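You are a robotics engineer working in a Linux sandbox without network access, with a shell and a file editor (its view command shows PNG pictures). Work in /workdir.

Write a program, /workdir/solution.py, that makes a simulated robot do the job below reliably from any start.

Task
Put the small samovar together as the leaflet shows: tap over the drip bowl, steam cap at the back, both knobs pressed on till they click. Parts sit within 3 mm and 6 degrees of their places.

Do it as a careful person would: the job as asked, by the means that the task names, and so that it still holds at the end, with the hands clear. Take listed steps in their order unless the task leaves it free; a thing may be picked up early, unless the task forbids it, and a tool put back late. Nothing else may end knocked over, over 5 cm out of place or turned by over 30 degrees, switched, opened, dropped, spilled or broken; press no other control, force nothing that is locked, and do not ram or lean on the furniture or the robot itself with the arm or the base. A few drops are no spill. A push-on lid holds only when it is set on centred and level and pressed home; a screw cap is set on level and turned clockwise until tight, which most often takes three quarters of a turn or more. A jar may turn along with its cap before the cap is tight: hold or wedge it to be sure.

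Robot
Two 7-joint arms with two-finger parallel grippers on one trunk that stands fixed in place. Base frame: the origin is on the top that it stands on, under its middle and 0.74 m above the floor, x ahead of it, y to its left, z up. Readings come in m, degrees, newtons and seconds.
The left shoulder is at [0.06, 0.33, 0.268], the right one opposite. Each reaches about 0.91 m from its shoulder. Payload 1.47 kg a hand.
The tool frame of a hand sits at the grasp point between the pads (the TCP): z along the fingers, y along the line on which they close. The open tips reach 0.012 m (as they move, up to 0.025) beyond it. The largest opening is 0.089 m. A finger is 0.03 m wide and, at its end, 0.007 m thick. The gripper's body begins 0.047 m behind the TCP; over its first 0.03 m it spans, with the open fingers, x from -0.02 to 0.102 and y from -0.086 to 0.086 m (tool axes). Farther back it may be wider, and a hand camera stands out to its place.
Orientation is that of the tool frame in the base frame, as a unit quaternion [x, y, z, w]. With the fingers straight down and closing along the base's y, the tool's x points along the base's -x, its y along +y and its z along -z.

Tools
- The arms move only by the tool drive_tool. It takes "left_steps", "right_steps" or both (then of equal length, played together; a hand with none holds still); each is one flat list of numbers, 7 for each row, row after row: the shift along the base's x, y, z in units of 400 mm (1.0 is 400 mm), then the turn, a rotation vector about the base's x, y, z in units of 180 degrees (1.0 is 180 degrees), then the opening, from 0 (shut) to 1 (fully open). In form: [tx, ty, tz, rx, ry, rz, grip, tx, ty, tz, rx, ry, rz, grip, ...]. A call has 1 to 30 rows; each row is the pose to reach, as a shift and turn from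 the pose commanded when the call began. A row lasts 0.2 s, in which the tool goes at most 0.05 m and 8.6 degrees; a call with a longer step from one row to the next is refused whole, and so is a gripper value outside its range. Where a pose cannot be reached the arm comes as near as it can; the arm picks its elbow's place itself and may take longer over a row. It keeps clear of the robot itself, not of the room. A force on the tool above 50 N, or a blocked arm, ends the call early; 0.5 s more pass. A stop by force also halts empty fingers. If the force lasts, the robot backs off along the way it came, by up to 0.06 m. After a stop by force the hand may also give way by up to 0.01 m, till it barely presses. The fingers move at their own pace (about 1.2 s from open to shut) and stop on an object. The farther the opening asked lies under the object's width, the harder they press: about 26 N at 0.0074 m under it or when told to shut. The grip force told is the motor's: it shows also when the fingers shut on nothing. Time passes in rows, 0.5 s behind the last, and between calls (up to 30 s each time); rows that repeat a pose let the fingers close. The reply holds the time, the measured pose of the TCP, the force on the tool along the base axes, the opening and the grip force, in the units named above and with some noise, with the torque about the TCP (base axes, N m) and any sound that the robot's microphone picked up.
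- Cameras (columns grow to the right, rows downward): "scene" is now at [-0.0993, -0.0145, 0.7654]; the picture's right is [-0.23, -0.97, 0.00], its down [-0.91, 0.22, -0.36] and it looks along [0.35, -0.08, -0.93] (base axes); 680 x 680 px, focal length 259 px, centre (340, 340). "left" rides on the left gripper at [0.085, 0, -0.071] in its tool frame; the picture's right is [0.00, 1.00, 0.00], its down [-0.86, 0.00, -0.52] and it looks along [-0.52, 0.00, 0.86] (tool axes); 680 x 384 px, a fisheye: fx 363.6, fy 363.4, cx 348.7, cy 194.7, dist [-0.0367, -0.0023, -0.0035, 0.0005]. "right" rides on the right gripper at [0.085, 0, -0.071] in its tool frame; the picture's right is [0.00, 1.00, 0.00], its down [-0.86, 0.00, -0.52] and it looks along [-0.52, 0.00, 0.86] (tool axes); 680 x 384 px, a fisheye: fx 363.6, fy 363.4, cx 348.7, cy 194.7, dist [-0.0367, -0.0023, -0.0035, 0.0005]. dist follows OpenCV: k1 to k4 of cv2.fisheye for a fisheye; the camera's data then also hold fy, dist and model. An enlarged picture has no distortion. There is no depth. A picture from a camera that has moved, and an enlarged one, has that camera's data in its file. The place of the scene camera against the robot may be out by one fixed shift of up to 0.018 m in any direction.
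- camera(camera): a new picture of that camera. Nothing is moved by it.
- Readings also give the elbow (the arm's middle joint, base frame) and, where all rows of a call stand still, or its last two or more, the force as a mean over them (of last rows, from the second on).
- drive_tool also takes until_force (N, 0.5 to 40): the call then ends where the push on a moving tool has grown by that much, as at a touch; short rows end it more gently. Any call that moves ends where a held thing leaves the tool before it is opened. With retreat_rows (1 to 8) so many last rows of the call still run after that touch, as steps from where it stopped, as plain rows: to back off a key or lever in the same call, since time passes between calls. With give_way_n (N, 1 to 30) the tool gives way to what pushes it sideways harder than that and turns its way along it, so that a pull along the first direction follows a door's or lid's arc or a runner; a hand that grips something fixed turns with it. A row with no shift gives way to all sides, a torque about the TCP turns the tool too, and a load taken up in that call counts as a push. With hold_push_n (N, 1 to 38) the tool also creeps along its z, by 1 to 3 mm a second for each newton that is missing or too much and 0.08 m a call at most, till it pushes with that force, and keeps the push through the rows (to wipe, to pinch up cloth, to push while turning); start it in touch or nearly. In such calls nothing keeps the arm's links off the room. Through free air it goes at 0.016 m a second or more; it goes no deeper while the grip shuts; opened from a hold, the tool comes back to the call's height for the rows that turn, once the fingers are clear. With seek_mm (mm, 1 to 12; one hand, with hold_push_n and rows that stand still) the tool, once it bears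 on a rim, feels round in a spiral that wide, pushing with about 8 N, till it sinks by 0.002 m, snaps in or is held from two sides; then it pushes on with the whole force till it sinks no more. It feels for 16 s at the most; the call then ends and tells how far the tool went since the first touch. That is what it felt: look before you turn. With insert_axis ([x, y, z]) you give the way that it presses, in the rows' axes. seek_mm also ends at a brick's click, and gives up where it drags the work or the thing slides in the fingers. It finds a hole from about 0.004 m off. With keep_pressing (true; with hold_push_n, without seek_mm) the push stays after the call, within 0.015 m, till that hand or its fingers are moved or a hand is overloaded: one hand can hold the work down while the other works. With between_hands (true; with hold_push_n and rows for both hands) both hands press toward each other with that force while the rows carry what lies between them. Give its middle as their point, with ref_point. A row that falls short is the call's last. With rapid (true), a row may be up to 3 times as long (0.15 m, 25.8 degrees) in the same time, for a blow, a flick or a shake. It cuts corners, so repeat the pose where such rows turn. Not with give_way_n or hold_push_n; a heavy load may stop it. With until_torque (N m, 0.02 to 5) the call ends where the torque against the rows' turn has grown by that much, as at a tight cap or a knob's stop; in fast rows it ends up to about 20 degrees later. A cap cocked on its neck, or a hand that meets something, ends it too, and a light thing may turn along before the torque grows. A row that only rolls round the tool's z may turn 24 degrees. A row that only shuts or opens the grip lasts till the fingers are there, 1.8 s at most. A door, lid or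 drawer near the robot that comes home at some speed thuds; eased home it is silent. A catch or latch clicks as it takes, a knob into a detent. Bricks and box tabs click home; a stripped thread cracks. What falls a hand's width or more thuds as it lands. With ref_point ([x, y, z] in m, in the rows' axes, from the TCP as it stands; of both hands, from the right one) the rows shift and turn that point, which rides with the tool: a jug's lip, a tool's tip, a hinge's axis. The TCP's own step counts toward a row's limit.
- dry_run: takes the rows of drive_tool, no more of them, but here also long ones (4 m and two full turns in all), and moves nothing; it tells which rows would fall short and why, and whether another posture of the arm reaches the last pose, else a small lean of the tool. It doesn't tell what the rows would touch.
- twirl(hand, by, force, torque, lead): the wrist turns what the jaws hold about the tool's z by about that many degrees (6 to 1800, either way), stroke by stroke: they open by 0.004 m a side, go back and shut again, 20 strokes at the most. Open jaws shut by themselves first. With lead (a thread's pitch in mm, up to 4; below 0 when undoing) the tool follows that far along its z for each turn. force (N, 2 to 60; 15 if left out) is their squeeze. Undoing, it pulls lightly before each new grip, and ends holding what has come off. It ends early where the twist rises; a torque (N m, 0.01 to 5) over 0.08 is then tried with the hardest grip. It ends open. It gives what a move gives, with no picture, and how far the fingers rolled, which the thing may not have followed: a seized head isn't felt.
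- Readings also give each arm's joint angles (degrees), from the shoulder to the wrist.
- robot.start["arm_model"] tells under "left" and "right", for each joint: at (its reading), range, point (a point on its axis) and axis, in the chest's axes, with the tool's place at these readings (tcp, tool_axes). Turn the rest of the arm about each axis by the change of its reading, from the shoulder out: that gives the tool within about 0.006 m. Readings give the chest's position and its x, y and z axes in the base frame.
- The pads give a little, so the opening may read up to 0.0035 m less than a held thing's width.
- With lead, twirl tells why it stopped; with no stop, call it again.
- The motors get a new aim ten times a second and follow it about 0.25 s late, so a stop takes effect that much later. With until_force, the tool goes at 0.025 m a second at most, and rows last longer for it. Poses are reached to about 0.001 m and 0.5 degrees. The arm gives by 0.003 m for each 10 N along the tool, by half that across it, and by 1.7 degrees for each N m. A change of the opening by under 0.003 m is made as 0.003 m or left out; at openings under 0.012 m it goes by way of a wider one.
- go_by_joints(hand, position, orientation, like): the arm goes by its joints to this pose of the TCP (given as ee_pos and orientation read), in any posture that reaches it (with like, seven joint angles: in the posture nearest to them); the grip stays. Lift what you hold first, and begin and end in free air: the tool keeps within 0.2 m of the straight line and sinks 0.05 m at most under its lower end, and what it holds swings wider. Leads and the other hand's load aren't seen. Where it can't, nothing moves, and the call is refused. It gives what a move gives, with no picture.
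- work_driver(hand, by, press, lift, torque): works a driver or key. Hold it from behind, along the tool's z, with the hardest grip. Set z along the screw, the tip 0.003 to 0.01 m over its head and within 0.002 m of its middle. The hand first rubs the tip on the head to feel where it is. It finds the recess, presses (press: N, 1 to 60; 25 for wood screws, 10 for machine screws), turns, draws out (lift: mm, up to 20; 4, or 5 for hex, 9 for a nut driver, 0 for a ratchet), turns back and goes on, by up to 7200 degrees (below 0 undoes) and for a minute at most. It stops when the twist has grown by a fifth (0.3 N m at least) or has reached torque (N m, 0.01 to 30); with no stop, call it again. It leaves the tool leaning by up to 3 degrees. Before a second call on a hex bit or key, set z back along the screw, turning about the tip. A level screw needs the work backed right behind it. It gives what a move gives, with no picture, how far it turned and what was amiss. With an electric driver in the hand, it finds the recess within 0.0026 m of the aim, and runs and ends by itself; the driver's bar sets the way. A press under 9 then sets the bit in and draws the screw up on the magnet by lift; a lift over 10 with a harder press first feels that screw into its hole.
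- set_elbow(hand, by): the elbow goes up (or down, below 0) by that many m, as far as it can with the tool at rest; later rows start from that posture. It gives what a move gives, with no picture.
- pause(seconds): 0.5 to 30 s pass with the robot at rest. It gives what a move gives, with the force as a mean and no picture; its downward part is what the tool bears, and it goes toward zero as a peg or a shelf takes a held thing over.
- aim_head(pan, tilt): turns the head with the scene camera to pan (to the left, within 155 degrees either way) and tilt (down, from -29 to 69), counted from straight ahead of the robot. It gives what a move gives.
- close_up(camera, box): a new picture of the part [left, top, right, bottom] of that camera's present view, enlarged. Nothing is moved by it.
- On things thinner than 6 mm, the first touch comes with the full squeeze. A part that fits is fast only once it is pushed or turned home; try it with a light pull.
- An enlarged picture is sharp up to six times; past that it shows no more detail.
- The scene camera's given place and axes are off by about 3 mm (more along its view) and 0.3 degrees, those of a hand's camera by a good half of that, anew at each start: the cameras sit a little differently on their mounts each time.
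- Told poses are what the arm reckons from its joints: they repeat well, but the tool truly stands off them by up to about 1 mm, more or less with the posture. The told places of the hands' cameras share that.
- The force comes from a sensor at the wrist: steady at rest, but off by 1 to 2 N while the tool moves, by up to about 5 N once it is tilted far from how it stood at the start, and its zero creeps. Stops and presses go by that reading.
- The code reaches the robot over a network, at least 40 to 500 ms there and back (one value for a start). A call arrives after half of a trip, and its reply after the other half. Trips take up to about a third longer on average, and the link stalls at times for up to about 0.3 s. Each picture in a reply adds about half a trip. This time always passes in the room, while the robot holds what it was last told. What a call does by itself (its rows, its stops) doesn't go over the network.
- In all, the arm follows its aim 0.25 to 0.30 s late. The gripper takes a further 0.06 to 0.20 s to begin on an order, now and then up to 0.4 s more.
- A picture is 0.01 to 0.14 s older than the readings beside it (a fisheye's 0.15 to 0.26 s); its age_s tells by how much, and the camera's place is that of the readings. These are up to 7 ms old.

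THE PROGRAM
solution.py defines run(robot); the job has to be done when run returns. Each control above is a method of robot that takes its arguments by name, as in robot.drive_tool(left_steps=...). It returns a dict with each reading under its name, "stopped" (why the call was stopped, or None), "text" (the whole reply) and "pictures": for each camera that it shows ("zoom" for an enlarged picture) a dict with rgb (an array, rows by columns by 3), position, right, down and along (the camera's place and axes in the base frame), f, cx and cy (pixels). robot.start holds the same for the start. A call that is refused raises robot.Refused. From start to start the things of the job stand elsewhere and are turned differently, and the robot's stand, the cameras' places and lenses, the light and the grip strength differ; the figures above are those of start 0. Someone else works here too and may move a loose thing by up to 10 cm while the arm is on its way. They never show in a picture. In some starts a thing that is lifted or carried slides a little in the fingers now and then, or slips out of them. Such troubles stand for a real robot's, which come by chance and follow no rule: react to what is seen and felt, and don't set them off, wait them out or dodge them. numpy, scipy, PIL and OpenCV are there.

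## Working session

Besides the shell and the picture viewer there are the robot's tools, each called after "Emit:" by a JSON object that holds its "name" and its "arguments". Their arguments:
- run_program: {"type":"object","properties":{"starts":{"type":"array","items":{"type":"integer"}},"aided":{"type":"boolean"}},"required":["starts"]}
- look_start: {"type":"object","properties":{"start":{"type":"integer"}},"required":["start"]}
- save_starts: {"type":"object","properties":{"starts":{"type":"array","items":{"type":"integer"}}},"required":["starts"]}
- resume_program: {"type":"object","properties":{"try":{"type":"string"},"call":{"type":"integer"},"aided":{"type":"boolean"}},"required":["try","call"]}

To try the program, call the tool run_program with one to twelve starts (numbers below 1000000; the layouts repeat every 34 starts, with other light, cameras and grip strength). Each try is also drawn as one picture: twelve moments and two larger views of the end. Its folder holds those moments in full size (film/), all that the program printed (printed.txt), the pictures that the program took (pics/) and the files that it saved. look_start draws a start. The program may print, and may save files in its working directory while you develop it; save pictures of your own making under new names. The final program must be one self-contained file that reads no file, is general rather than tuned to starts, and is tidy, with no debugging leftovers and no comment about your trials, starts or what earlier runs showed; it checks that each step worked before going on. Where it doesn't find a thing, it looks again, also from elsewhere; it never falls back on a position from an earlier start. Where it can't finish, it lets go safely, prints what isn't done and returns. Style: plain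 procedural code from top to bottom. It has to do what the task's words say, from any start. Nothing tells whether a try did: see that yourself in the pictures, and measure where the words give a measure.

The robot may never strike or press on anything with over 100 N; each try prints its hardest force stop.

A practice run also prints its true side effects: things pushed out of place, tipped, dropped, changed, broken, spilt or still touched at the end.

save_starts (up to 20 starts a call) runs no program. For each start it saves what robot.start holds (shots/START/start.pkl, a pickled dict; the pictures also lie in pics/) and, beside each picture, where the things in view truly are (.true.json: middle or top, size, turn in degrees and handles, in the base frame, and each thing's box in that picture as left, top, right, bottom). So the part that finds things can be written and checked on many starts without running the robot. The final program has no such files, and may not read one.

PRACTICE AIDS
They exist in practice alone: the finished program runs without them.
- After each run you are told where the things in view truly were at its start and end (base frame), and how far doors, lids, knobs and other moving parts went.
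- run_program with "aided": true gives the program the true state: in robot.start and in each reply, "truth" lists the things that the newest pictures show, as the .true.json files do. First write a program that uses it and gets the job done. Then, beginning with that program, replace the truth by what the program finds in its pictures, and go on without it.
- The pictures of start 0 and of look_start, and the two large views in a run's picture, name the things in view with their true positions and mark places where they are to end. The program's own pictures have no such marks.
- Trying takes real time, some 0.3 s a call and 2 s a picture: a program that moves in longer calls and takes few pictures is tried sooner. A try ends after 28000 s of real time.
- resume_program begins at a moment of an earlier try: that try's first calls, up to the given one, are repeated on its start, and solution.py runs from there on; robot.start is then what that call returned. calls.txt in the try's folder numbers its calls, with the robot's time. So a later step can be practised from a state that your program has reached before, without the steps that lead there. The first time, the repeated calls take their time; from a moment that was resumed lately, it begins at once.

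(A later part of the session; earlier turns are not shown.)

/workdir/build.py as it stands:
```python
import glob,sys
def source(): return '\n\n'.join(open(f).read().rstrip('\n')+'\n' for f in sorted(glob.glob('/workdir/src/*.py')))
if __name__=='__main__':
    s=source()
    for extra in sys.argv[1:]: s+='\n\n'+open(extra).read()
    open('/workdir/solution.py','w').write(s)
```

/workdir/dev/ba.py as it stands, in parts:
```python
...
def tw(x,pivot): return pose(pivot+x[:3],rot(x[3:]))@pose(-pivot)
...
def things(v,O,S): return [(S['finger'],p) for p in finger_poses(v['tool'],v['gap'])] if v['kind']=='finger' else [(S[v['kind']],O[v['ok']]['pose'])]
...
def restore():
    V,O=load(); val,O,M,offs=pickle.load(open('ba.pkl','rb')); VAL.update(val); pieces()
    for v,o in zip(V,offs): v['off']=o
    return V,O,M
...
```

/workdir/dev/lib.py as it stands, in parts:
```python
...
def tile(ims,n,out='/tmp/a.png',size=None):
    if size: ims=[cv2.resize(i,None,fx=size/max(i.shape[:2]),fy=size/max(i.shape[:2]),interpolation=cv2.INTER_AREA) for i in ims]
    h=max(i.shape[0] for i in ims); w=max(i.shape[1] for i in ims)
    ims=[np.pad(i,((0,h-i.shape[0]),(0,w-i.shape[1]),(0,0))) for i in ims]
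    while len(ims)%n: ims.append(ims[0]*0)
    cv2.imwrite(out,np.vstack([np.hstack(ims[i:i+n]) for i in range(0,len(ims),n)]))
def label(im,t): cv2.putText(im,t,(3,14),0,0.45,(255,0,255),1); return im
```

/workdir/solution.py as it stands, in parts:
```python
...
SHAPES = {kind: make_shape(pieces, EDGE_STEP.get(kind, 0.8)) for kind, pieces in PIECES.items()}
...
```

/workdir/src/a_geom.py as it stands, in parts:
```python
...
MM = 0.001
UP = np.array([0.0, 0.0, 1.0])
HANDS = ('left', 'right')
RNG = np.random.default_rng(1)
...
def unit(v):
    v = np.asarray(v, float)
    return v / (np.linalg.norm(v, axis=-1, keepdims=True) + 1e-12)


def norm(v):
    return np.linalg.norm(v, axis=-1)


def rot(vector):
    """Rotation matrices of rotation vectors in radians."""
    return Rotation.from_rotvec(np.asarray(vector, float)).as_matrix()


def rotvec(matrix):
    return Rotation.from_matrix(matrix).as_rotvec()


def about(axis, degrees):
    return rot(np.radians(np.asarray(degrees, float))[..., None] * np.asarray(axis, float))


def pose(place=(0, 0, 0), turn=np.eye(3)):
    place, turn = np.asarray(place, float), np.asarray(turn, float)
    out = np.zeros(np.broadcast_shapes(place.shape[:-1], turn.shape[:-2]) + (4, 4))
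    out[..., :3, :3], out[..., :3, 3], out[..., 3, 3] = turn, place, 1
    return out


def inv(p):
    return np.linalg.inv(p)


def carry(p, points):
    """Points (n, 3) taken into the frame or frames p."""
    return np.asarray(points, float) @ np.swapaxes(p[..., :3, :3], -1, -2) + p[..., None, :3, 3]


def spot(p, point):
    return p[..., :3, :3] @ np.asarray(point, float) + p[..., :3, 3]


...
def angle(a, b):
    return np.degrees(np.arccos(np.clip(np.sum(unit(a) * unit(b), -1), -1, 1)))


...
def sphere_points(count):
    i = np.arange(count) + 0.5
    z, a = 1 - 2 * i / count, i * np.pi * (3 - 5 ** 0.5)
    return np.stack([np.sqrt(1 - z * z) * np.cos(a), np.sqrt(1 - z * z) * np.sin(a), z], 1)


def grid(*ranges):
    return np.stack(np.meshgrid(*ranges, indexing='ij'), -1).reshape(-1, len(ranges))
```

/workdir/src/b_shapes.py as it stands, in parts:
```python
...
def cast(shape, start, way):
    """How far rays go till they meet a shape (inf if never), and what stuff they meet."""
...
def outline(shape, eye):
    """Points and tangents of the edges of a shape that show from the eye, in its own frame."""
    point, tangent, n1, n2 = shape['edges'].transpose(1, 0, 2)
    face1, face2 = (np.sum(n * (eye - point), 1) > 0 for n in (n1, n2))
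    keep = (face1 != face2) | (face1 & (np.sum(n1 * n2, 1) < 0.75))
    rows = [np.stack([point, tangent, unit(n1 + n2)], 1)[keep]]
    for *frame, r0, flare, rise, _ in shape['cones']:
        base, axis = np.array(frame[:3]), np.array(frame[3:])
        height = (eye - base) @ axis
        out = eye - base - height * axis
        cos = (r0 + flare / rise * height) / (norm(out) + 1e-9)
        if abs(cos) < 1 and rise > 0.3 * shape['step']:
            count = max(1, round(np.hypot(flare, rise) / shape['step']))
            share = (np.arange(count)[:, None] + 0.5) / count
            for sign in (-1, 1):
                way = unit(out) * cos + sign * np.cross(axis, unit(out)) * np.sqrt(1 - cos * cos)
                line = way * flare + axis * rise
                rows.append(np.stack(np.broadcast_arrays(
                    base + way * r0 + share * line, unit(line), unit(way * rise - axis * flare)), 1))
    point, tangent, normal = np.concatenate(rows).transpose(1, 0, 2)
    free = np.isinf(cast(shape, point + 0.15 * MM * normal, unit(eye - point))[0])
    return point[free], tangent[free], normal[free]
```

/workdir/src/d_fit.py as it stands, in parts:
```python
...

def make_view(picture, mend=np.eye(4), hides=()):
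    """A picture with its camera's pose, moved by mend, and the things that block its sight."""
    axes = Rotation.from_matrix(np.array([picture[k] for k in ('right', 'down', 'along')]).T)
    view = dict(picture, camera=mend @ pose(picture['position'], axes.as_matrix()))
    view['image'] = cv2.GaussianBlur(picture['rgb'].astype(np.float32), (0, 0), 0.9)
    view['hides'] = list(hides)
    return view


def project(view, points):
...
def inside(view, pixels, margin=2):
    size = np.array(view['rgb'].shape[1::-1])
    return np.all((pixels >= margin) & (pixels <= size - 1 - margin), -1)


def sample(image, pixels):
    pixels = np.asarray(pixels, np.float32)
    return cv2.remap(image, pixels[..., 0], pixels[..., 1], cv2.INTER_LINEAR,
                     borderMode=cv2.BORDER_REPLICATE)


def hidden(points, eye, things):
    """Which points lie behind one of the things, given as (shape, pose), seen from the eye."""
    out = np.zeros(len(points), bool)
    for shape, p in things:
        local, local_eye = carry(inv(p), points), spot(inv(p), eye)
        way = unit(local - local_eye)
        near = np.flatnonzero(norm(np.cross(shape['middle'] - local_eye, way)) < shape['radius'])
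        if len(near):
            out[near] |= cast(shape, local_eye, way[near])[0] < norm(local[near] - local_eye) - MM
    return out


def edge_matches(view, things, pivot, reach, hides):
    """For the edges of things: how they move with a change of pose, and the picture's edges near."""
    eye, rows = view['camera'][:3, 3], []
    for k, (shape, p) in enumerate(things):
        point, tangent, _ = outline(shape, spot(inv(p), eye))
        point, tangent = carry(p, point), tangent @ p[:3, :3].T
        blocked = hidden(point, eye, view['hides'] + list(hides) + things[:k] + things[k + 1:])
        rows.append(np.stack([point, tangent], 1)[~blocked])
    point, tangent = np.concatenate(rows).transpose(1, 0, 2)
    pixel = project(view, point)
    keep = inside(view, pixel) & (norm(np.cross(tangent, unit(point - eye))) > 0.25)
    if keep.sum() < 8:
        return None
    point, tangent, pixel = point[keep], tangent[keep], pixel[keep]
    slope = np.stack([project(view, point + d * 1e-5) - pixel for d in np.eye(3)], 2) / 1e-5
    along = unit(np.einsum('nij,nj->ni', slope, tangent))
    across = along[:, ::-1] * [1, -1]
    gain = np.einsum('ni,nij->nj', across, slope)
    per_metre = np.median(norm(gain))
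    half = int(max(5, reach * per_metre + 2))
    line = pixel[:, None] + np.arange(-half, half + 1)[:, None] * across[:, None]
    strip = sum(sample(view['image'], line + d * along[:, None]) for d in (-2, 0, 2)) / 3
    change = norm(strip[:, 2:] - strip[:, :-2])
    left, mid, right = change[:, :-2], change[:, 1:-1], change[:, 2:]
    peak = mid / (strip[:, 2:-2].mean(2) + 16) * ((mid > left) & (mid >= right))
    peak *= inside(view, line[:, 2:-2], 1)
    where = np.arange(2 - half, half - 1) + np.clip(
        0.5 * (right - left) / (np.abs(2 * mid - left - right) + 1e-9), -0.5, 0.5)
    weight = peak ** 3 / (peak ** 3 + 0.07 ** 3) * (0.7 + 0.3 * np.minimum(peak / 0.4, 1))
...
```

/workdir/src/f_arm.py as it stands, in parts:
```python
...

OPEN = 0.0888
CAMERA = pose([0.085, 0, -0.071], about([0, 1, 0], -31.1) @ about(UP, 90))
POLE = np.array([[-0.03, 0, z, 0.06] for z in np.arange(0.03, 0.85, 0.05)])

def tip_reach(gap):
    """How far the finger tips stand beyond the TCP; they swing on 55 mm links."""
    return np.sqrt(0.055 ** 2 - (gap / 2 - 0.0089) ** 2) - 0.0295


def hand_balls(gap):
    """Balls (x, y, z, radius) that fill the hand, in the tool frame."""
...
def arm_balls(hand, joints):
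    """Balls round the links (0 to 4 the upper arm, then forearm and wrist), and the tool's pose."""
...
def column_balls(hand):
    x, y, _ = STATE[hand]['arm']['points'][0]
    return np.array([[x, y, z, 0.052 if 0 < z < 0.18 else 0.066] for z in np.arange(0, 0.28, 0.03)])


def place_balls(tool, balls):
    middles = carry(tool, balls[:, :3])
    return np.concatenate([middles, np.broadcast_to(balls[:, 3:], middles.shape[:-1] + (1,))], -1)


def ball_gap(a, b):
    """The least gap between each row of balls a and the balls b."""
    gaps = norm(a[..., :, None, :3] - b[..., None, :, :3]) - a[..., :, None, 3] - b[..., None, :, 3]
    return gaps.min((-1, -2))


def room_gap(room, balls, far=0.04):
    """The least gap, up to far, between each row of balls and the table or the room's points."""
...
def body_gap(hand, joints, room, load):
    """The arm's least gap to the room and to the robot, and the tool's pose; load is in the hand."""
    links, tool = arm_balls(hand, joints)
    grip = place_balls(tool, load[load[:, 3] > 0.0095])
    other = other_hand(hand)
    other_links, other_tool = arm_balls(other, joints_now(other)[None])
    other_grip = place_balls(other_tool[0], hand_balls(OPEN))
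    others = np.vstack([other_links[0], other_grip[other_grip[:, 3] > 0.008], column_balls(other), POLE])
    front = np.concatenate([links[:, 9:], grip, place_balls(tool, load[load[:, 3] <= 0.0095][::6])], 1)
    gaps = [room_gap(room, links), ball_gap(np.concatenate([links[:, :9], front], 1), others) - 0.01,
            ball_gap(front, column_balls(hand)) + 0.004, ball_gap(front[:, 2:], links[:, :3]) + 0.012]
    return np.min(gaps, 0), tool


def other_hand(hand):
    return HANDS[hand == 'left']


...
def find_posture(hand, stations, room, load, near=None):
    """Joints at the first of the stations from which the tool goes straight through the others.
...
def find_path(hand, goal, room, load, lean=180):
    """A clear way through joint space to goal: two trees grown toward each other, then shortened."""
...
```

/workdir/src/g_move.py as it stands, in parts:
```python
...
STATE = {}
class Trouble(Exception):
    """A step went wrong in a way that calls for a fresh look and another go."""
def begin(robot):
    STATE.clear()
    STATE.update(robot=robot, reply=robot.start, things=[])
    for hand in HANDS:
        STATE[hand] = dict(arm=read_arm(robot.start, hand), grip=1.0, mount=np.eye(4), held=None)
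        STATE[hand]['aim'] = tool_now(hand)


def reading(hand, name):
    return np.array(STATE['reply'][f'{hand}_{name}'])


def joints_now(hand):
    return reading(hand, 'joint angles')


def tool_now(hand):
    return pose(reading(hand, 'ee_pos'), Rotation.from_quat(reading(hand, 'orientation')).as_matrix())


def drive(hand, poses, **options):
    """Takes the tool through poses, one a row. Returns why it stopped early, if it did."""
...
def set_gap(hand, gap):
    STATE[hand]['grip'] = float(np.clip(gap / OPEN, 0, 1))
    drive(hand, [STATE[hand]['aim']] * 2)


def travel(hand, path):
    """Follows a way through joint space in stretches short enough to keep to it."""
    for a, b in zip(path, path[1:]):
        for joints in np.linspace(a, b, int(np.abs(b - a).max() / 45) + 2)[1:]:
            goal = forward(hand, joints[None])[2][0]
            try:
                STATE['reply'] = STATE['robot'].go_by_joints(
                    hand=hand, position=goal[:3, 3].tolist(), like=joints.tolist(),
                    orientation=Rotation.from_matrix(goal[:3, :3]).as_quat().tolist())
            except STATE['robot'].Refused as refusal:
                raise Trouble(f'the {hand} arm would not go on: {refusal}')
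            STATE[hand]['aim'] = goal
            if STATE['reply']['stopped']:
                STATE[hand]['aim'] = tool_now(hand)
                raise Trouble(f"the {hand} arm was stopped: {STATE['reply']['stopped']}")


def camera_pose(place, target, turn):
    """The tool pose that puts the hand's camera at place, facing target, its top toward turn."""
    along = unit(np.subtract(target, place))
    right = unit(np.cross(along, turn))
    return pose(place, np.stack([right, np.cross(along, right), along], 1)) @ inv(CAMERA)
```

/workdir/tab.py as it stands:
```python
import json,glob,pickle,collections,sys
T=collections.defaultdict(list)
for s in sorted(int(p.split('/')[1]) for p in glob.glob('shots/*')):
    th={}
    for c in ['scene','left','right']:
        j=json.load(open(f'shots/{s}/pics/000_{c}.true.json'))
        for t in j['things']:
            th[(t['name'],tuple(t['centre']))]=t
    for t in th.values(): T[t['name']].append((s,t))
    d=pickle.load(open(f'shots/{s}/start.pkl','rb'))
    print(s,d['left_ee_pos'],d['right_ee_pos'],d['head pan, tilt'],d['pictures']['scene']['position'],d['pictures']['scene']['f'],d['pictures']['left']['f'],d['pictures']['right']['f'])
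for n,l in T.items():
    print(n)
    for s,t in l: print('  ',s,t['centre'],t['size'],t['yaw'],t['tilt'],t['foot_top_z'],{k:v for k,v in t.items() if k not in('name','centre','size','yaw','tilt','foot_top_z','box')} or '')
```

```bash
cd /workdir && python3 - <<'E'
s=open('src/d_fit.py').read()
a=s.index('def hidden(')
s=s[:a]+'''def hidden(points, eye, things):
    """Which points lie behind one of the things, given as (shape, pose), seen from the eye."""
    out = np.zeros(len(points), bool)
    for shape, p in things:
        local, local_eye = carry(inv(p), points), spot(inv(p), eye)
        way = unit(local - local_eye)
        near = np.flatnonzero(norm(np.cross(shape['middle'] - local_eye, way)) < shape['radius'])
        if len(near):
            out[near] |= cast(shape, local_eye, way[near])[0] < norm(local[near] - local_eye) - MM
    return out


def unseen(view, points, things=()):
    """Which points the robot or one of the things hides in a view."""
    eye, balls = view['camera'][:3, 3], view['balls']
    along = unit(points - eye) @ (balls[:, :3] - eye).T
    behind = (norm(balls[:, :3] - eye) ** 2 - along ** 2 < balls[:, 3] ** 2) & (along > 0)
    behind &= along < norm(points - eye)[:, None]
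    return behind.any(1) | hidden(points, eye, view['hides'] + list(things))


def edge_matches(view, things, pivot, reach, hides):
    """For the edges of things: how they move with a change of pose, and the picture's edges near."""
    eye, rows = view['camera'][:3, 3], []
    for k, (shape, p) in enumerate(things):
        point, tangent = outline(shape, spot(inv(p), eye))
        point, tangent = carry(p, point), tangent @ p[:3, :3].T
        blocked = unseen(view, point, list(hides) + things[:k] + things[k + 1:])
        rows.append(np.stack([point, tangent], 1)[~blocked])
    point, tangent = np.concatenate(rows).transpose(1, 0, 2)
    pixel = project(view, point)
    keep = inside(view, pixel) & (norm(np.cross(tangent, unit(point - eye))) > 0.25)
    if keep.sum() < 8:
        return None
    point, tangent, pixel = point[keep], tangent[keep], pixel[keep]
    slope = np.stack([project(view, point + d * 1e-5) - pixel for d in np.eye(3)], 2) / 1e-5
    along = unit(np.einsum('nij,nj->ni', slope, tangent))
    across = along[:, ::-1] * [1, -1]
    gain = np.einsum('ni,nij->nj', across, slope)
    per_metre = np.median(norm(gain))
    half = int(max(6, reach * per_metre + 2))
    line = pixel[:, None] + np.arange(-half, half + 1)[:, None] * across[:, None]
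    strip = sum(sample(view['image'], line + d * along[:, None]) for d in (-2, 0, 2)) / 3
    change = norm(strip[:, 2:] - strip[:, :-2])
    left, mid, right = change[:, :-2], change[:, 1:-1], change[:, 2:]
    peak = mid / (strip[:, 2:-2].mean(2) + 16) * ((mid > left) & (mid >= right))
    peak *= inside(view, line[:, 2:-2], 1)
    where = np.arange(2 - half, half - 1) + np.clip(
        0.5 * (right - left) / (np.abs(2 * mid - left - right) + 1e-9), -0.5, 0.5)
    best = np.argsort(-peak, 1)[:, :5]
    peak, where = np.take_along_axis(peak, best, 1), np.take_along_axis(where, best, 1)
    weight = peak ** 3 / (peak ** 3 + 0.07 ** 3) * (0.7 + 0.3 * np.minimum(peak / 0.4, 1))
    way = gain / per_metre
    return (np.hstack([way, np.cross(point - pivot, way)]), where / per_metre, weight,
            np.full(len(way), max(0.8 / per_metre, 0.12 * MM)))


def fit(things, views, reach, spread, hides=(), pivot=None, rounds=3, starts=12):
    """Moves things, given as (shape, pose), as one body till their edges lie on the pictures'.

    reach is how far an edge may be off. spread (6) is how far the body may be off along and
    about the base's axes, or rows of such ways. Returns the move and the share of the edges
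    that were found.
    """
    shape, first = things[0]
    pivot = spot(first, shape['middle']) if pivot is None else pivot
    ways = np.diag(spread) if np.ndim(spread) == 1 else np.asarray(spread)
    ways = ways * [1, 1, 1, np.pi / 180, np.pi / 180, np.pi / 180]
    total, move, found = np.zeros(len(ways)), np.eye(4), 0.0
    for _ in range(rounds):
        now = [(s, move @ p) for s, p in things]
        matches = [edge_matches(v, now, spot(move, pivot), reach, hides) for v in views]
        if not any(matches):
            return move, 0.0
        slope, offset, weight, blur = map(np.concatenate, zip(*filter(None, matches)))
        slope = slope @ ways.T
        pairs = (slope[:, :, None] * slope[:, None]).reshape(len(slope), -1)
        steps = RNG.normal(size=(starts, len(ways))) * np.linspace(0, 1, starts)[:, None] ** 0.5
        steps *= np.minimum(1.5, 0.4 * reach / np.sqrt(np.mean(slope ** 2, 0) + 1e-14))
        for width in reach * np.geomspace(0.35, 0.08, 10):
            sigma = np.maximum(width, blur)
            miss = offset - (steps @ slope.T)[..., None]
            w = weight * np.exp(-0.5 * (miss / sigma[:, None]) ** 2)
            trust = 0.15 / (w.sum(2) + 0.25) / sigma ** 2
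            lhs = ((trust * w.sum(2)) @ pairs).reshape(starts, len(ways), -1) + np.eye(len(ways))
            rhs = (trust * np.sum(w * miss, 2)) @ slope - total - steps
            steps = steps + 1.4 * np.linalg.solve(lhs, rhs[..., None])[..., 0]
        miss = (offset - (steps @ slope.T)[..., None]) / np.maximum(2 * blur, width)[:, None]
        hits = np.minimum((weight * np.exp(-0.5 * miss ** 2)).max(2) / 0.7, 1)
        best = np.argmax(0.3 * hits.sum(1) - 0.5 * norm(total + steps) ** 2)
        total, found = total + steps[best], hits[best].mean()
        twist = total @ ways
        move = pose(pivot + twist[:3], rot(twist[3:])) @ pose(-pivot)
        reach = max(0.5 * reach, 0.8 * MM)
    return move, found
'''
s=s.replace('''def make_view(picture, mend=np.eye(4), hides=()):
    """A picture with its camera's pose, moved by mend, and the things that block its sight."""''','''def make_view(picture, mend=np.eye(4), hides=(), balls=np.zeros((0, 4))):
    """A picture with its camera's pose, moved by mend, and the things and balls in its way."""''')
s=s.replace("    view['hides'] = list(hides)\n","    view.update(hides=list(hides), balls=balls)\n")
open('src/d_fit.py','w').write(s)
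s=open('src/b_shapes.py').read()
s=s.replace("    return point[free], tangent[free], normal[free]","    return point[free], tangent[free]")
open('src/b_shapes.py','w').write(s)
E
cat > src/h_look.py <<'E'
# ---------------------------------------------------------------- taking pictures

def fingers(tool, gap):
    return [(SHAPES['finger'], tool @ pose([0, s * gap / 2, tip_reach(gap)], about(UP, 90 - 90 * s)))
            for s in (1, -1)]


def robot_balls(hand):
    """Balls round all of the robot that can stand in the way of the hand's camera."""
    other = other_hand(hand)
    own = hand_balls(reading(hand, 'width'))
    own = own[(own[:, 3] > 0.008) & (own[:, 0] < 0.04)]
    return np.vstack([place_balls(tool_now(hand), own), place_balls(tool_now(other), hand_balls(OPEN)),
                      arm_balls(hand, joints_now(hand)[None])[0][0, :-2],
                      arm_balls(other, joints_now(other)[None])[0][0],
                      column_balls(hand), column_balls(other), POLE])


def snap(hand, points=None):
    """A view from the hand's camera, enlarged round the points if any are given."""
    me, tool = STATE[hand], tool_now(hand)
    mend = tool @ me['mount'] @ inv(tool)
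    if points is None:
        picture = STATE['robot'].camera(camera=hand)['pictures'][hand]
    else:
        lens = dict(STATE['robot'].start['pictures'][hand], camera=mend @ tool @ CAMERA)
        pixels, size = project(lens, points), np.array(lens['rgb'].shape[1::-1])
        low, high = np.clip(pixels.min(0) - 8, 0, size), np.clip(pixels.max(0) + 8, 0, size)
        half = np.clip((high - low) / 2, 50, size / 2)
        middle = np.clip((low + high) / 2, half, size - half)
        frame = [int(v) for v in (*(middle - half), *(middle + half))]
        picture = STATE['robot'].close_up(camera=hand, box=frame)['pictures']['zoom']
    return make_view(picture, mend, fingers(tool, reading(hand, 'width')), robot_balls(hand))


def calibrate(hand):
    """Finds how the camera truly sits on the hand from where it sees the hand's own fingers."""
    set_gap(hand, 0.045)
    tool = tool_now(hand)
    pair = fingers(tool, reading(hand, 'width'))
    view = snap(hand, np.vstack([carry(p, shape['hull']) for shape, p in pair]))
    view.update(hides=[], balls=np.zeros((0, 4)))
    eye, along = view['camera'][:3, 3], tool[:3, 2]
    tries = [pose(along * d) for d in np.arange(-8, 9, 4) * MM]
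    fits = [fit([(shape, t @ p) for shape, p in pair], [view], 4 * MM, [3 * MM] * 3 + [0.15] * 3,
                pivot=eye, rounds=4) for t in tries]
    best = np.argmax([found for _, found in fits])
    if fits[best][1] > 0.6:
        STATE[hand]['mount'] = inv(tool) @ inv(fits[best][0] @ tries[best]) @ tool @ STATE[hand]['mount']
    set_gap(hand, OPEN)
    return fits[best][1] > 0.6
E
cd dev && cat > t3.py <<'E'
from ba import *
V,O,M=restore()
for mk in M:
  print(mk,(M[mk][:3]*1e3).round(2),np.degrees(M[mk][3:]).round(2))
  for v in [v for v in V if v['mk']==mk and v['kind']=='finger']:
    view=dict(v,camera=inv(v['tool'])@v['told'],image=v['image'].astype(np.float32)); pair=fingers(np.eye(4),v['gap'])
    tries=[pose(UP*d) for d in np.arange(-8,9,4)*MM]; t0=time.time()
    fits=[fit([(s,t@p) for s,p in pair],[view],4*MM,[3*MM]*3+[.15]*3,pivot=CAMERA[:3,3],rounds=4) for t in tries]
    b=np.argmax([f for _,f in fits]); mi=inv(fits[b][0]@tries[b])
    print('   ',v['gap'],np.round([f for _,f in fits],2),np.degrees(rotvec(mi[:3,:3])).round(2),'err at tcp',((spot(mi,[0,0,.02])-spot(tw(M[mk],CAMERA[:3,3]),[0,0,.02]))*1e3).round(2),round(time.time()-t0,2))
E
python3 t3.py
```

```text
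('009_start11', 'left') [ 0.61 -1.2   1.22] [0.17 0.1  0.04]
    0.0888 [0.52 0.73 0.72 0.55 0.5 ] [0.04 0.15 0.01] err at tcp [-0.02  0.06  0.06] 0.35
    0.06 [0.56 0.74 0.74 0.74 0.5 ] [ 0.09  0.24 -0.02] err at tcp [ 0.1   0.03 -0.1 ] 0.4
    0.04 [0.61 0.79 0.79 0.79 0.41] [ 0.1   0.18 -0.03] err at tcp [-0.08  0.03  0.14] 0.38
    0.02 [0.62 0.83 0.83 0.83 0.46] [ 0.11  0.15 -0.01] err at tcp [-0.16  0.05 -0.04] 0.41
('009_start11', 'right') [-0.7  -0.64  0.75] [-0.07 -0.13 -0.1 ]
    0.0888 [0.56 0.73 0.73 0.62 0.54] [ 0.04  0.1  -0.07] err at tcp [ 0.02 -0.12  0.4 ] 0.34
    0.06 [0.6  0.76 0.76 0.76 0.53] [ 0.02  0.11 -0.04] err at tcp [ 0.1  -0.09  0.23] 0.35
    0.04 [0.65 0.79 0.79 0.79 0.57] [-0.03  0.11 -0.08] err at tcp [-0.09 -0.02  0.38] 0.36
    0.02 [0.64 0.85 0.85 0.85 0.85] [-0.03  0.09 -0.06] err at tcp [-0.06 -0.06  0.2 ] 0.41
('009_start5', 'left') [ 2.17 -0.24 -2.37] [ 0.13 -0.   -0.01]
    0.0889 [0.43 0.58 0.71 0.71 0.53] [ 0.13  0.1  -0.07] err at tcp [ 0.06 -0.06 -0.19] 0.34
    0.0601 [0.55 0.55 0.74 0.74 0.52] [0.13 0.17 0.  ] err at tcp [ 0.21 -0.02 -0.33] 0.32
    0.04 [0.59 0.59 0.77 0.77 0.77] [ 0.11  0.17 -0.  ] err at tcp [-0.11  0.03 -0.04] 0.34
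    0.02 [0.59 0.8  0.81 0.81 0.81] [0.11 0.09 0.01] err at tcp [-0.13  0.06 -0.14] 0.41
('009_start5', 'right') [ 3.01  0.78 -6.  ] [-0.15  0.05  0.11]
    0.0889 [0.41 0.46 0.61 0.76 0.77] [-0.1   0.19  0.06] err at tcp [ 0.02 -0.09  0.12] 0.33
    0.0601 [0.49 0.59 0.6  0.76 0.76] [-0.14  0.18  0.1 ] err at tcp [ 0.18 -0.02 -0.12] 0.34
    0.04 [0.54 0.62 0.62 0.81 0.81] [-0.12  0.16  0.1 ] err at tcp [-0.02  0.08 -0.04] 0.36
    0.02 [0.54 0.6  0.83 0.83 0.83] [-0.15  0.14  0.06] err at tcp [-0.15 -0.02 -0.05] 0.39
```

```bash
cd /workdir && python3 - <<'E'
s=open('src/h_look.py').read()
s=s.replace("set_gap(hand, 0.045)","set_gap(hand, 0.03)").replace("np.arange(-8, 9, 4)","np.arange(-12, 13, 4)").replace("> 0.6:","> 0.66:").replace("> 0.6\n","> 0.66\n")
s+='''

def go_to(hand, goals, room, most=1.6):
    """Takes the tool through free air to the first of the goals that it reaches well."""
    load, refusals = load_balls(hand), 0
    for goal in goals:
        if room_gap(room, place_balls(goal, load)) < 0.015:
            continue
        posture = find_posture(hand, [goal], room, load)
        path = posture and posture[1] < most and find_path(hand, posture[0], room, load)
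        if path and refusals < 4:
            if travel(hand, path):
                drive(hand, [STATE[hand]['aim']])
                return True
            refusals += 1
    return False


def park(hand, room):
    """Takes a hand out to its side, high above everything."""
    side = 1 if hand == 'left' else -1
    goals = [pose([0.12, 0.66 * side, z], about(UP, 80 * side) @ DOWN) for z in (0.36, 0.4, 0.44, 0.48)]
    return norm(tool_now(hand)[:3, 3] - goals[0][:3, 3]) < 0.01 or go_to(hand, goals, room)


def survey_views(hand, room, turn=0):
    """Wide views from above of the part of the table that a hand reaches."""
    side = 1 if hand == 'left' else -1
    column, views = STATE[hand]['arm']['points'][0] * [1, 1, 0], []
    for way, far, aim in ((52, 0.36, 0.3), (0, 0.36, 0.3), (-52, 0.36, 0.3), (-35, 0.36, 0.6)):
        out = about(UP, way * side + turn)[:, 0]
        goals = [camera_pose(column + (far + d) * out + [0, 0, 0.48 + d], column + aim * out, out)
                 for d in (0, 0.02, 0.04)]
        if go_to(hand, goals, room):
            if not STATE[hand]['calibrated']:
                STATE[hand]['calibrated'] = calibrate(hand)
            views.append(snap(hand))
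    return views


def watch_poses(hand, middle, radius, others=()):
    """Tool poses that show a ball from above and from another side than the other views do."""
    far = max(0.18, 0.09 + 1.5 * radius, 2.3 * radius)
    yaw, lean, way = grid(np.arange(0, 360, 30), (0, 20, 40), np.arange(0, 360, 45)).T
    yaw, lean, way = (v[(lean > 0) | (way == 0)] for v in (yaw, lean, way))
    turns = about(about(UP, way)[:, :, 0], lean) @ about(UP, yaw) @ DOWN
    tools = pose(middle - turns @ spot(CAMERA, [0, -0.07 * far, far]), turns)
    sight = (tools @ CAMERA)[:, :3, 2]
    out = middle - STATE[hand]['arm']['points'][0]
    cost = lean / 20 + angle(turns[:, :, 0], out * [1, 1, 0]) / 150 + (angle(sight, -UP) > 55) * 9
    for view in others:
        cost += np.maximum(0, 40 - angle(sight, middle - view['camera'][:3, 3])) / 6
    return tools[np.argsort(cost)]
'''
open('src/h_look.py','w').write(s)
s=open('src/g_move.py').read()
s=s.replace("mount=np.eye(4), held=None)","mount=np.eye(4), held=None,\n                           calibrated=False)")
s=s.replace('''    """Follows a way through joint space in stretches short enough to keep to it."""''','''    """Follows a way through joint space in short stretches; False if one of them is refused."""''')
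s=s.replace('''            except STATE['robot'].Refused as refusal:
                raise Trouble(f'the {hand} arm would not go on: {refusal}')''','''            except STATE['robot'].Refused:
                return False''')
s=s.replace('''stopped: {STATE['reply']['stopped']}")
''','''stopped: {STATE['reply']['stopped']}")
    return True


def load_balls(hand):
    """Balls round the hand and what it holds, in the tool frame."""
    balls, held = hand_balls(reading(hand, 'width')), STATE[hand]['held']
    if held is None:
        return balls
    return np.vstack([balls, place_balls(held['in hand'], SHAPES[held['kind']]['balls'])])
''')
open('src/g_move.py','w').write(s)
s=open('src/f_arm.py').read()
s=s.replace("OPEN = 0.0888\n","OPEN = 0.0888\nDOWN = about([1, 0, 0], 180)\n")
s=s.replace('''ball_gap(front[:, 2:], links[:, :3]) + 0.012]''','''ball_gap(front[:, 2:], links[:, :3]) + 0.012,
            np.min([links[..., 0] + 0.3, 0.95 - np.abs(links[..., 1])], (0, 2))]''')
open('src/f_arm.py','w').write(s)
E
cat > dev/x_survey.py <<'E'
import pickle,time
KIND={'samovar foot':'foot','samovar tank':'tank','drip bowl':'bowl','fire grate':'grate','tap plug':'plug','samovar cover':'cover','steam cap':'cap','samovar crown':'crown','flue damper':'damper','cover knob':'knob'}
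def truth_room(T):
    pts=[]
    for t in T:
        c,s=np.array(t['centre']),np.array(t['size'])
        if t['tilt']>3 and 'tank' in t['name']: s=s*1.25
        g=grid(*[np.linspace(-1,1,int(k/0.01)+2) for k in s])*s/2
        if 'leaflet' in t['name']: g=g[g[:,2]+s[2]/2<(g[:,1]+s[1]/2)*2+0.02]
        if 'board' not in t['name']: pts.append(g@about(UP,t['yaw']).T+c)
    return cKDTree(np.vstack(pts))
def run(robot):
    begin(robot); out=[]; known={}
    def note(T):
        for t in T:
            k=t['name'] if 'knob' not in t['name'] else tuple(np.round(t['centre'],2))
            known[k]=t
    note(robot.start['truth'])
    class R:
        def __getattr__(s,n):
            f=getattr(robot,n)
            if n not in('camera','close_up'): return f
            def g(**k):
                r=f(**k); R.truth=r['truth']; note(r['truth']); return r
            return g
    STATE['robot']=R()
    real=snap
    def rec(hand,points=None,tag='survey'):
        v=real(hand,points)
        d={k:x for k,x in v.items() if k not in('image','hides')}
        d.update(truth=R.truth,tool=tool_now(hand),hand=hand,tag=tag if points is None or tag!='survey' else 'finger',width=float(reading(hand,'width')),target=None if points is None else np.mean(points,0),mount=STATE[hand]['mount'])
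        out.append(d); return v
    globals()['snap']=rec
    room=cKDTree(np.vstack([grid(np.arange(.1,.75,.02),np.arange(-.7,.7,.02),[0.12,0.19]),grid(np.arange(.46,.75,.02),np.arange(-.5,.5,.02),[0.27])]))
    park('right',room)
    for h in HANDS:
        n=len(survey_views(h,room)); park(h,room); print(h,n,STATE[h]['calibrated'],end=' ')
    pickle.dump((out,list(known.values())),open('views.pkl','wb'))
    for h in HANDS:
        for t in list(known.values()):
            kind=KIND.get(t['name'])
            if not kind or (h=='left')!=(kind in('foot','tank','grate','bowl')): continue
            if t['tilt']==0 and RNG.random()<0.0: continue
            c=np.array(t['centre']); rad=norm(np.array(t['size']))*0.5 if kind not in('tank','foot') else 0.11; vs=[]
            for i in range(2):
                if go_to(h,watch_poses(h,c,rad,vs)[:40],truth_room(known.values())): vs.append(rec(h,c+sphere_points(30)*(rad+0.006),kind))
                else: print('no',kind,end=' ')
        park(h,truth_room(known.values()))
    pickle.dump((out,list(known.values())),open('views.pkl','wb'))
    print(STATE['reply']['clock'])
E
python3 build.py dev/x_survey.py && python3 -c "import solution" && python3 tab.py 2>/dev/null | head -5
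```

```text
0 [0.4627, -0.0136, 0.3545] [0.0681, -0.7303, 0.3564] [-13.4, 68.8] [-0.0993 -0.0145  0.7654] 259.0 363.6 363.6
1 [0.4557, -0.0808, 0.2852] [0.0684, -0.7305, 0.357] [-18.6, 60.0] [-0.0882 -0.0241  0.776 ] 284.7 363.6 363.6
2 [0.4904, -0.0835, 0.2518] [0.0684, -0.7301, 0.2768] [-14.2, 59.4] [-0.0858 -0.0187  0.7768] 254.0 363.6 363.6
3 [0.4615, -0.0377, 0.2269] [0.068, -0.7307, 0.3383] [-16.1, 62.8] [-0.0913 -0.0197  0.7723] 299.8 363.6 363.6
4 [0.3892, -0.0403, 0.2828] [0.0681, -0.7299, 0.3166] [-17.6, 63.9] [-0.0933 -0.0211  0.771 ] 268.0 363.6 363.6
```

Emit:
{"name": "run_program", "arguments": {"starts": [0,18], "aided": true}}

```text
start 0: the program ran to its end; ended at 235 s after 173 calls; force stops 0; side effects: none; picture: runs/010_start0/film.png
truly, at the start (base frame, m): samovar foot middle [0.243, -0.113, 0.03], turned 106.0 degrees; samovar tank middle [0.416, 0.191, 0.089], turned 27.0 degrees; drip bowl middle [0.156, 0.25, 0.024], turned 16.0 degrees; fire grate middle [0.144, 0.141, 0.024], turned -143.0 degrees; tap plug middle [0.352, -0.614, 0.027], turned 50.0 degrees; samovar cover middle [0.396, -0.395, 0.024], turned 18.0 degrees; steam cap middle [0.227, -0.571, 0.021], turned 135.0 degrees; samovar crown middle [0.202, -0.415, 0.029], turned -90.0 degrees; flue damper middle [0.166, -0.515, 0.029], turned 17.0 degrees; cover knob middle [0.222, -0.329, 0.013], turned 33.0 degrees; cover knob middle [0.269, -0.411, 0.019], turned 154.0 degrees; samovar leaflet middle [0.581, -0.151, 0.133], turned -89.0 degrees; samovar tank board middle [0.303, 0.145, 0.011], turned -91.0 degrees
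truly, at the end (base frame, m): samovar foot middle [0.243, -0.113, 0.03], turned 106.0 degrees; samovar tank middle [0.416, 0.191, 0.089], turned 27.0 degrees; drip bowl middle [0.156, 0.25, 0.024], turned 16.0 degrees; fire grate middle [0.144, 0.141, 0.024], turned -143.0 degrees; tap plug middle [0.352, -0.614, 0.027], turned 50.0 degrees; samovar cover middle [0.396, -0.395, 0.024], turned 18.0 degrees; steam cap middle [0.227, -0.571, 0.021], turned 135.0 degrees; samovar crown middle [0.202, -0.415, 0.029], turned -90.0 degrees; flue damper middle [0.166, -0.515, 0.029], turned 17.0 degrees; cover knob middle [0.222, -0.329, 0.013], turned 33.0 degrees; cover knob middle [0.269, -0.411, 0.019], turned 154.0 degrees; samovar parts board middle [0.31, -0.475, 0.015], turned -90.0 degrees
left 4 True right 4 True 234.5

start 18: the program ran to its end; ended at 213 s after 152 calls; force stops 0; side effects: none; picture: runs/010_start18/film.png
truly, at the start (base frame, m): samovar foot middle [0.385, -0.179, 0.03], turned 159.0 degrees; samovar tank middle [0.597, 0.121, 0.066], turned 158.0 degrees; drip bowl middle [0.216, 0.133, 0.024], turned -100.0 degrees; fire grate middle [0.301, 0.188, 0.026], turned 96.0 degrees; tap plug middle [0.424, -0.362, 0.007], turned 152.0 degrees; samovar cover middle [0.415, -0.536, 0.024], turned -179.0 degrees; steam cap middle [0.316, -0.57, 0.021], turned -43.0 degrees; samovar crown middle [0.194, -0.46, 0.026], turned 40.0 degrees; flue damper middle [0.23, -0.659, 0.024], turned 48.0 degrees; cover knob middle [0.299, -0.369, 0.013], turned 79.0 degrees; cover knob middle [0.276, -0.504, 0.018], turned 107.0 degrees; samovar tank board middle [0.36, 0.095, 0.011], turned -90.0 degrees; samovar leaflet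 middle [0.634, -0.255, 0.133], turned -91.0 degrees
truly, at the end (base frame, m): samovar foot middle [0.385, -0.179, 0.03], turned 159.0 degrees; samovar tank middle [0.597, 0.121, 0.066], turned 158.0 degrees; drip bowl middle [0.216, 0.133, 0.024], turned -100.0 degrees; fire grate middle [0.301, 0.188, 0.026], turned 96.0 degrees; tap plug middle [0.424, -0.362, 0.007], turned 152.0 degrees; samovar cover middle [0.415, -0.536, 0.024], turned -179.0 degrees; steam cap middle [0.316, -0.57, 0.021], turned -43.0 degrees; samovar crown middle [0.194, -0.46, 0.026], turned 40.0 degrees; flue damper middle [0.23, -0.659, 0.024], turned 48.0 degrees; cover knob middle [0.299, -0.369, 0.013], turned 79.0 degrees; cover knob middle [0.276, -0.504, 0.018], turned 107.0 degrees; samovar parts board middle [0.349, -0.524, 0.015], turned -97.0 degrees
left 4 True right 4 True 212.9
```

```bash
cd /workdir/dev; cat > t2.py <<'E'
from lib import *
ims=[];cl=[]
for run in sys.argv[1:]:
  D,T=pickle.load(open(f'../runs/{run}/views.pkl','rb'))
  ims+=[label(d['rgb'][:,:,::-1].copy(),f"{i} {d['tag']}") for i,d in enumerate(D) if d['tag']=='survey']
  cl+=[label(d['rgb'][:,:,::-1].copy(),f"{i} {d['tag']}") for i,d in enumerate(D) if d['tag']!='survey']
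tile(ims,4,size=480); tile(cl,8,'/tmp/b.png',size=240)
E
python3 t2.py 010_start0 010_start18
```

```text
(no output)
```

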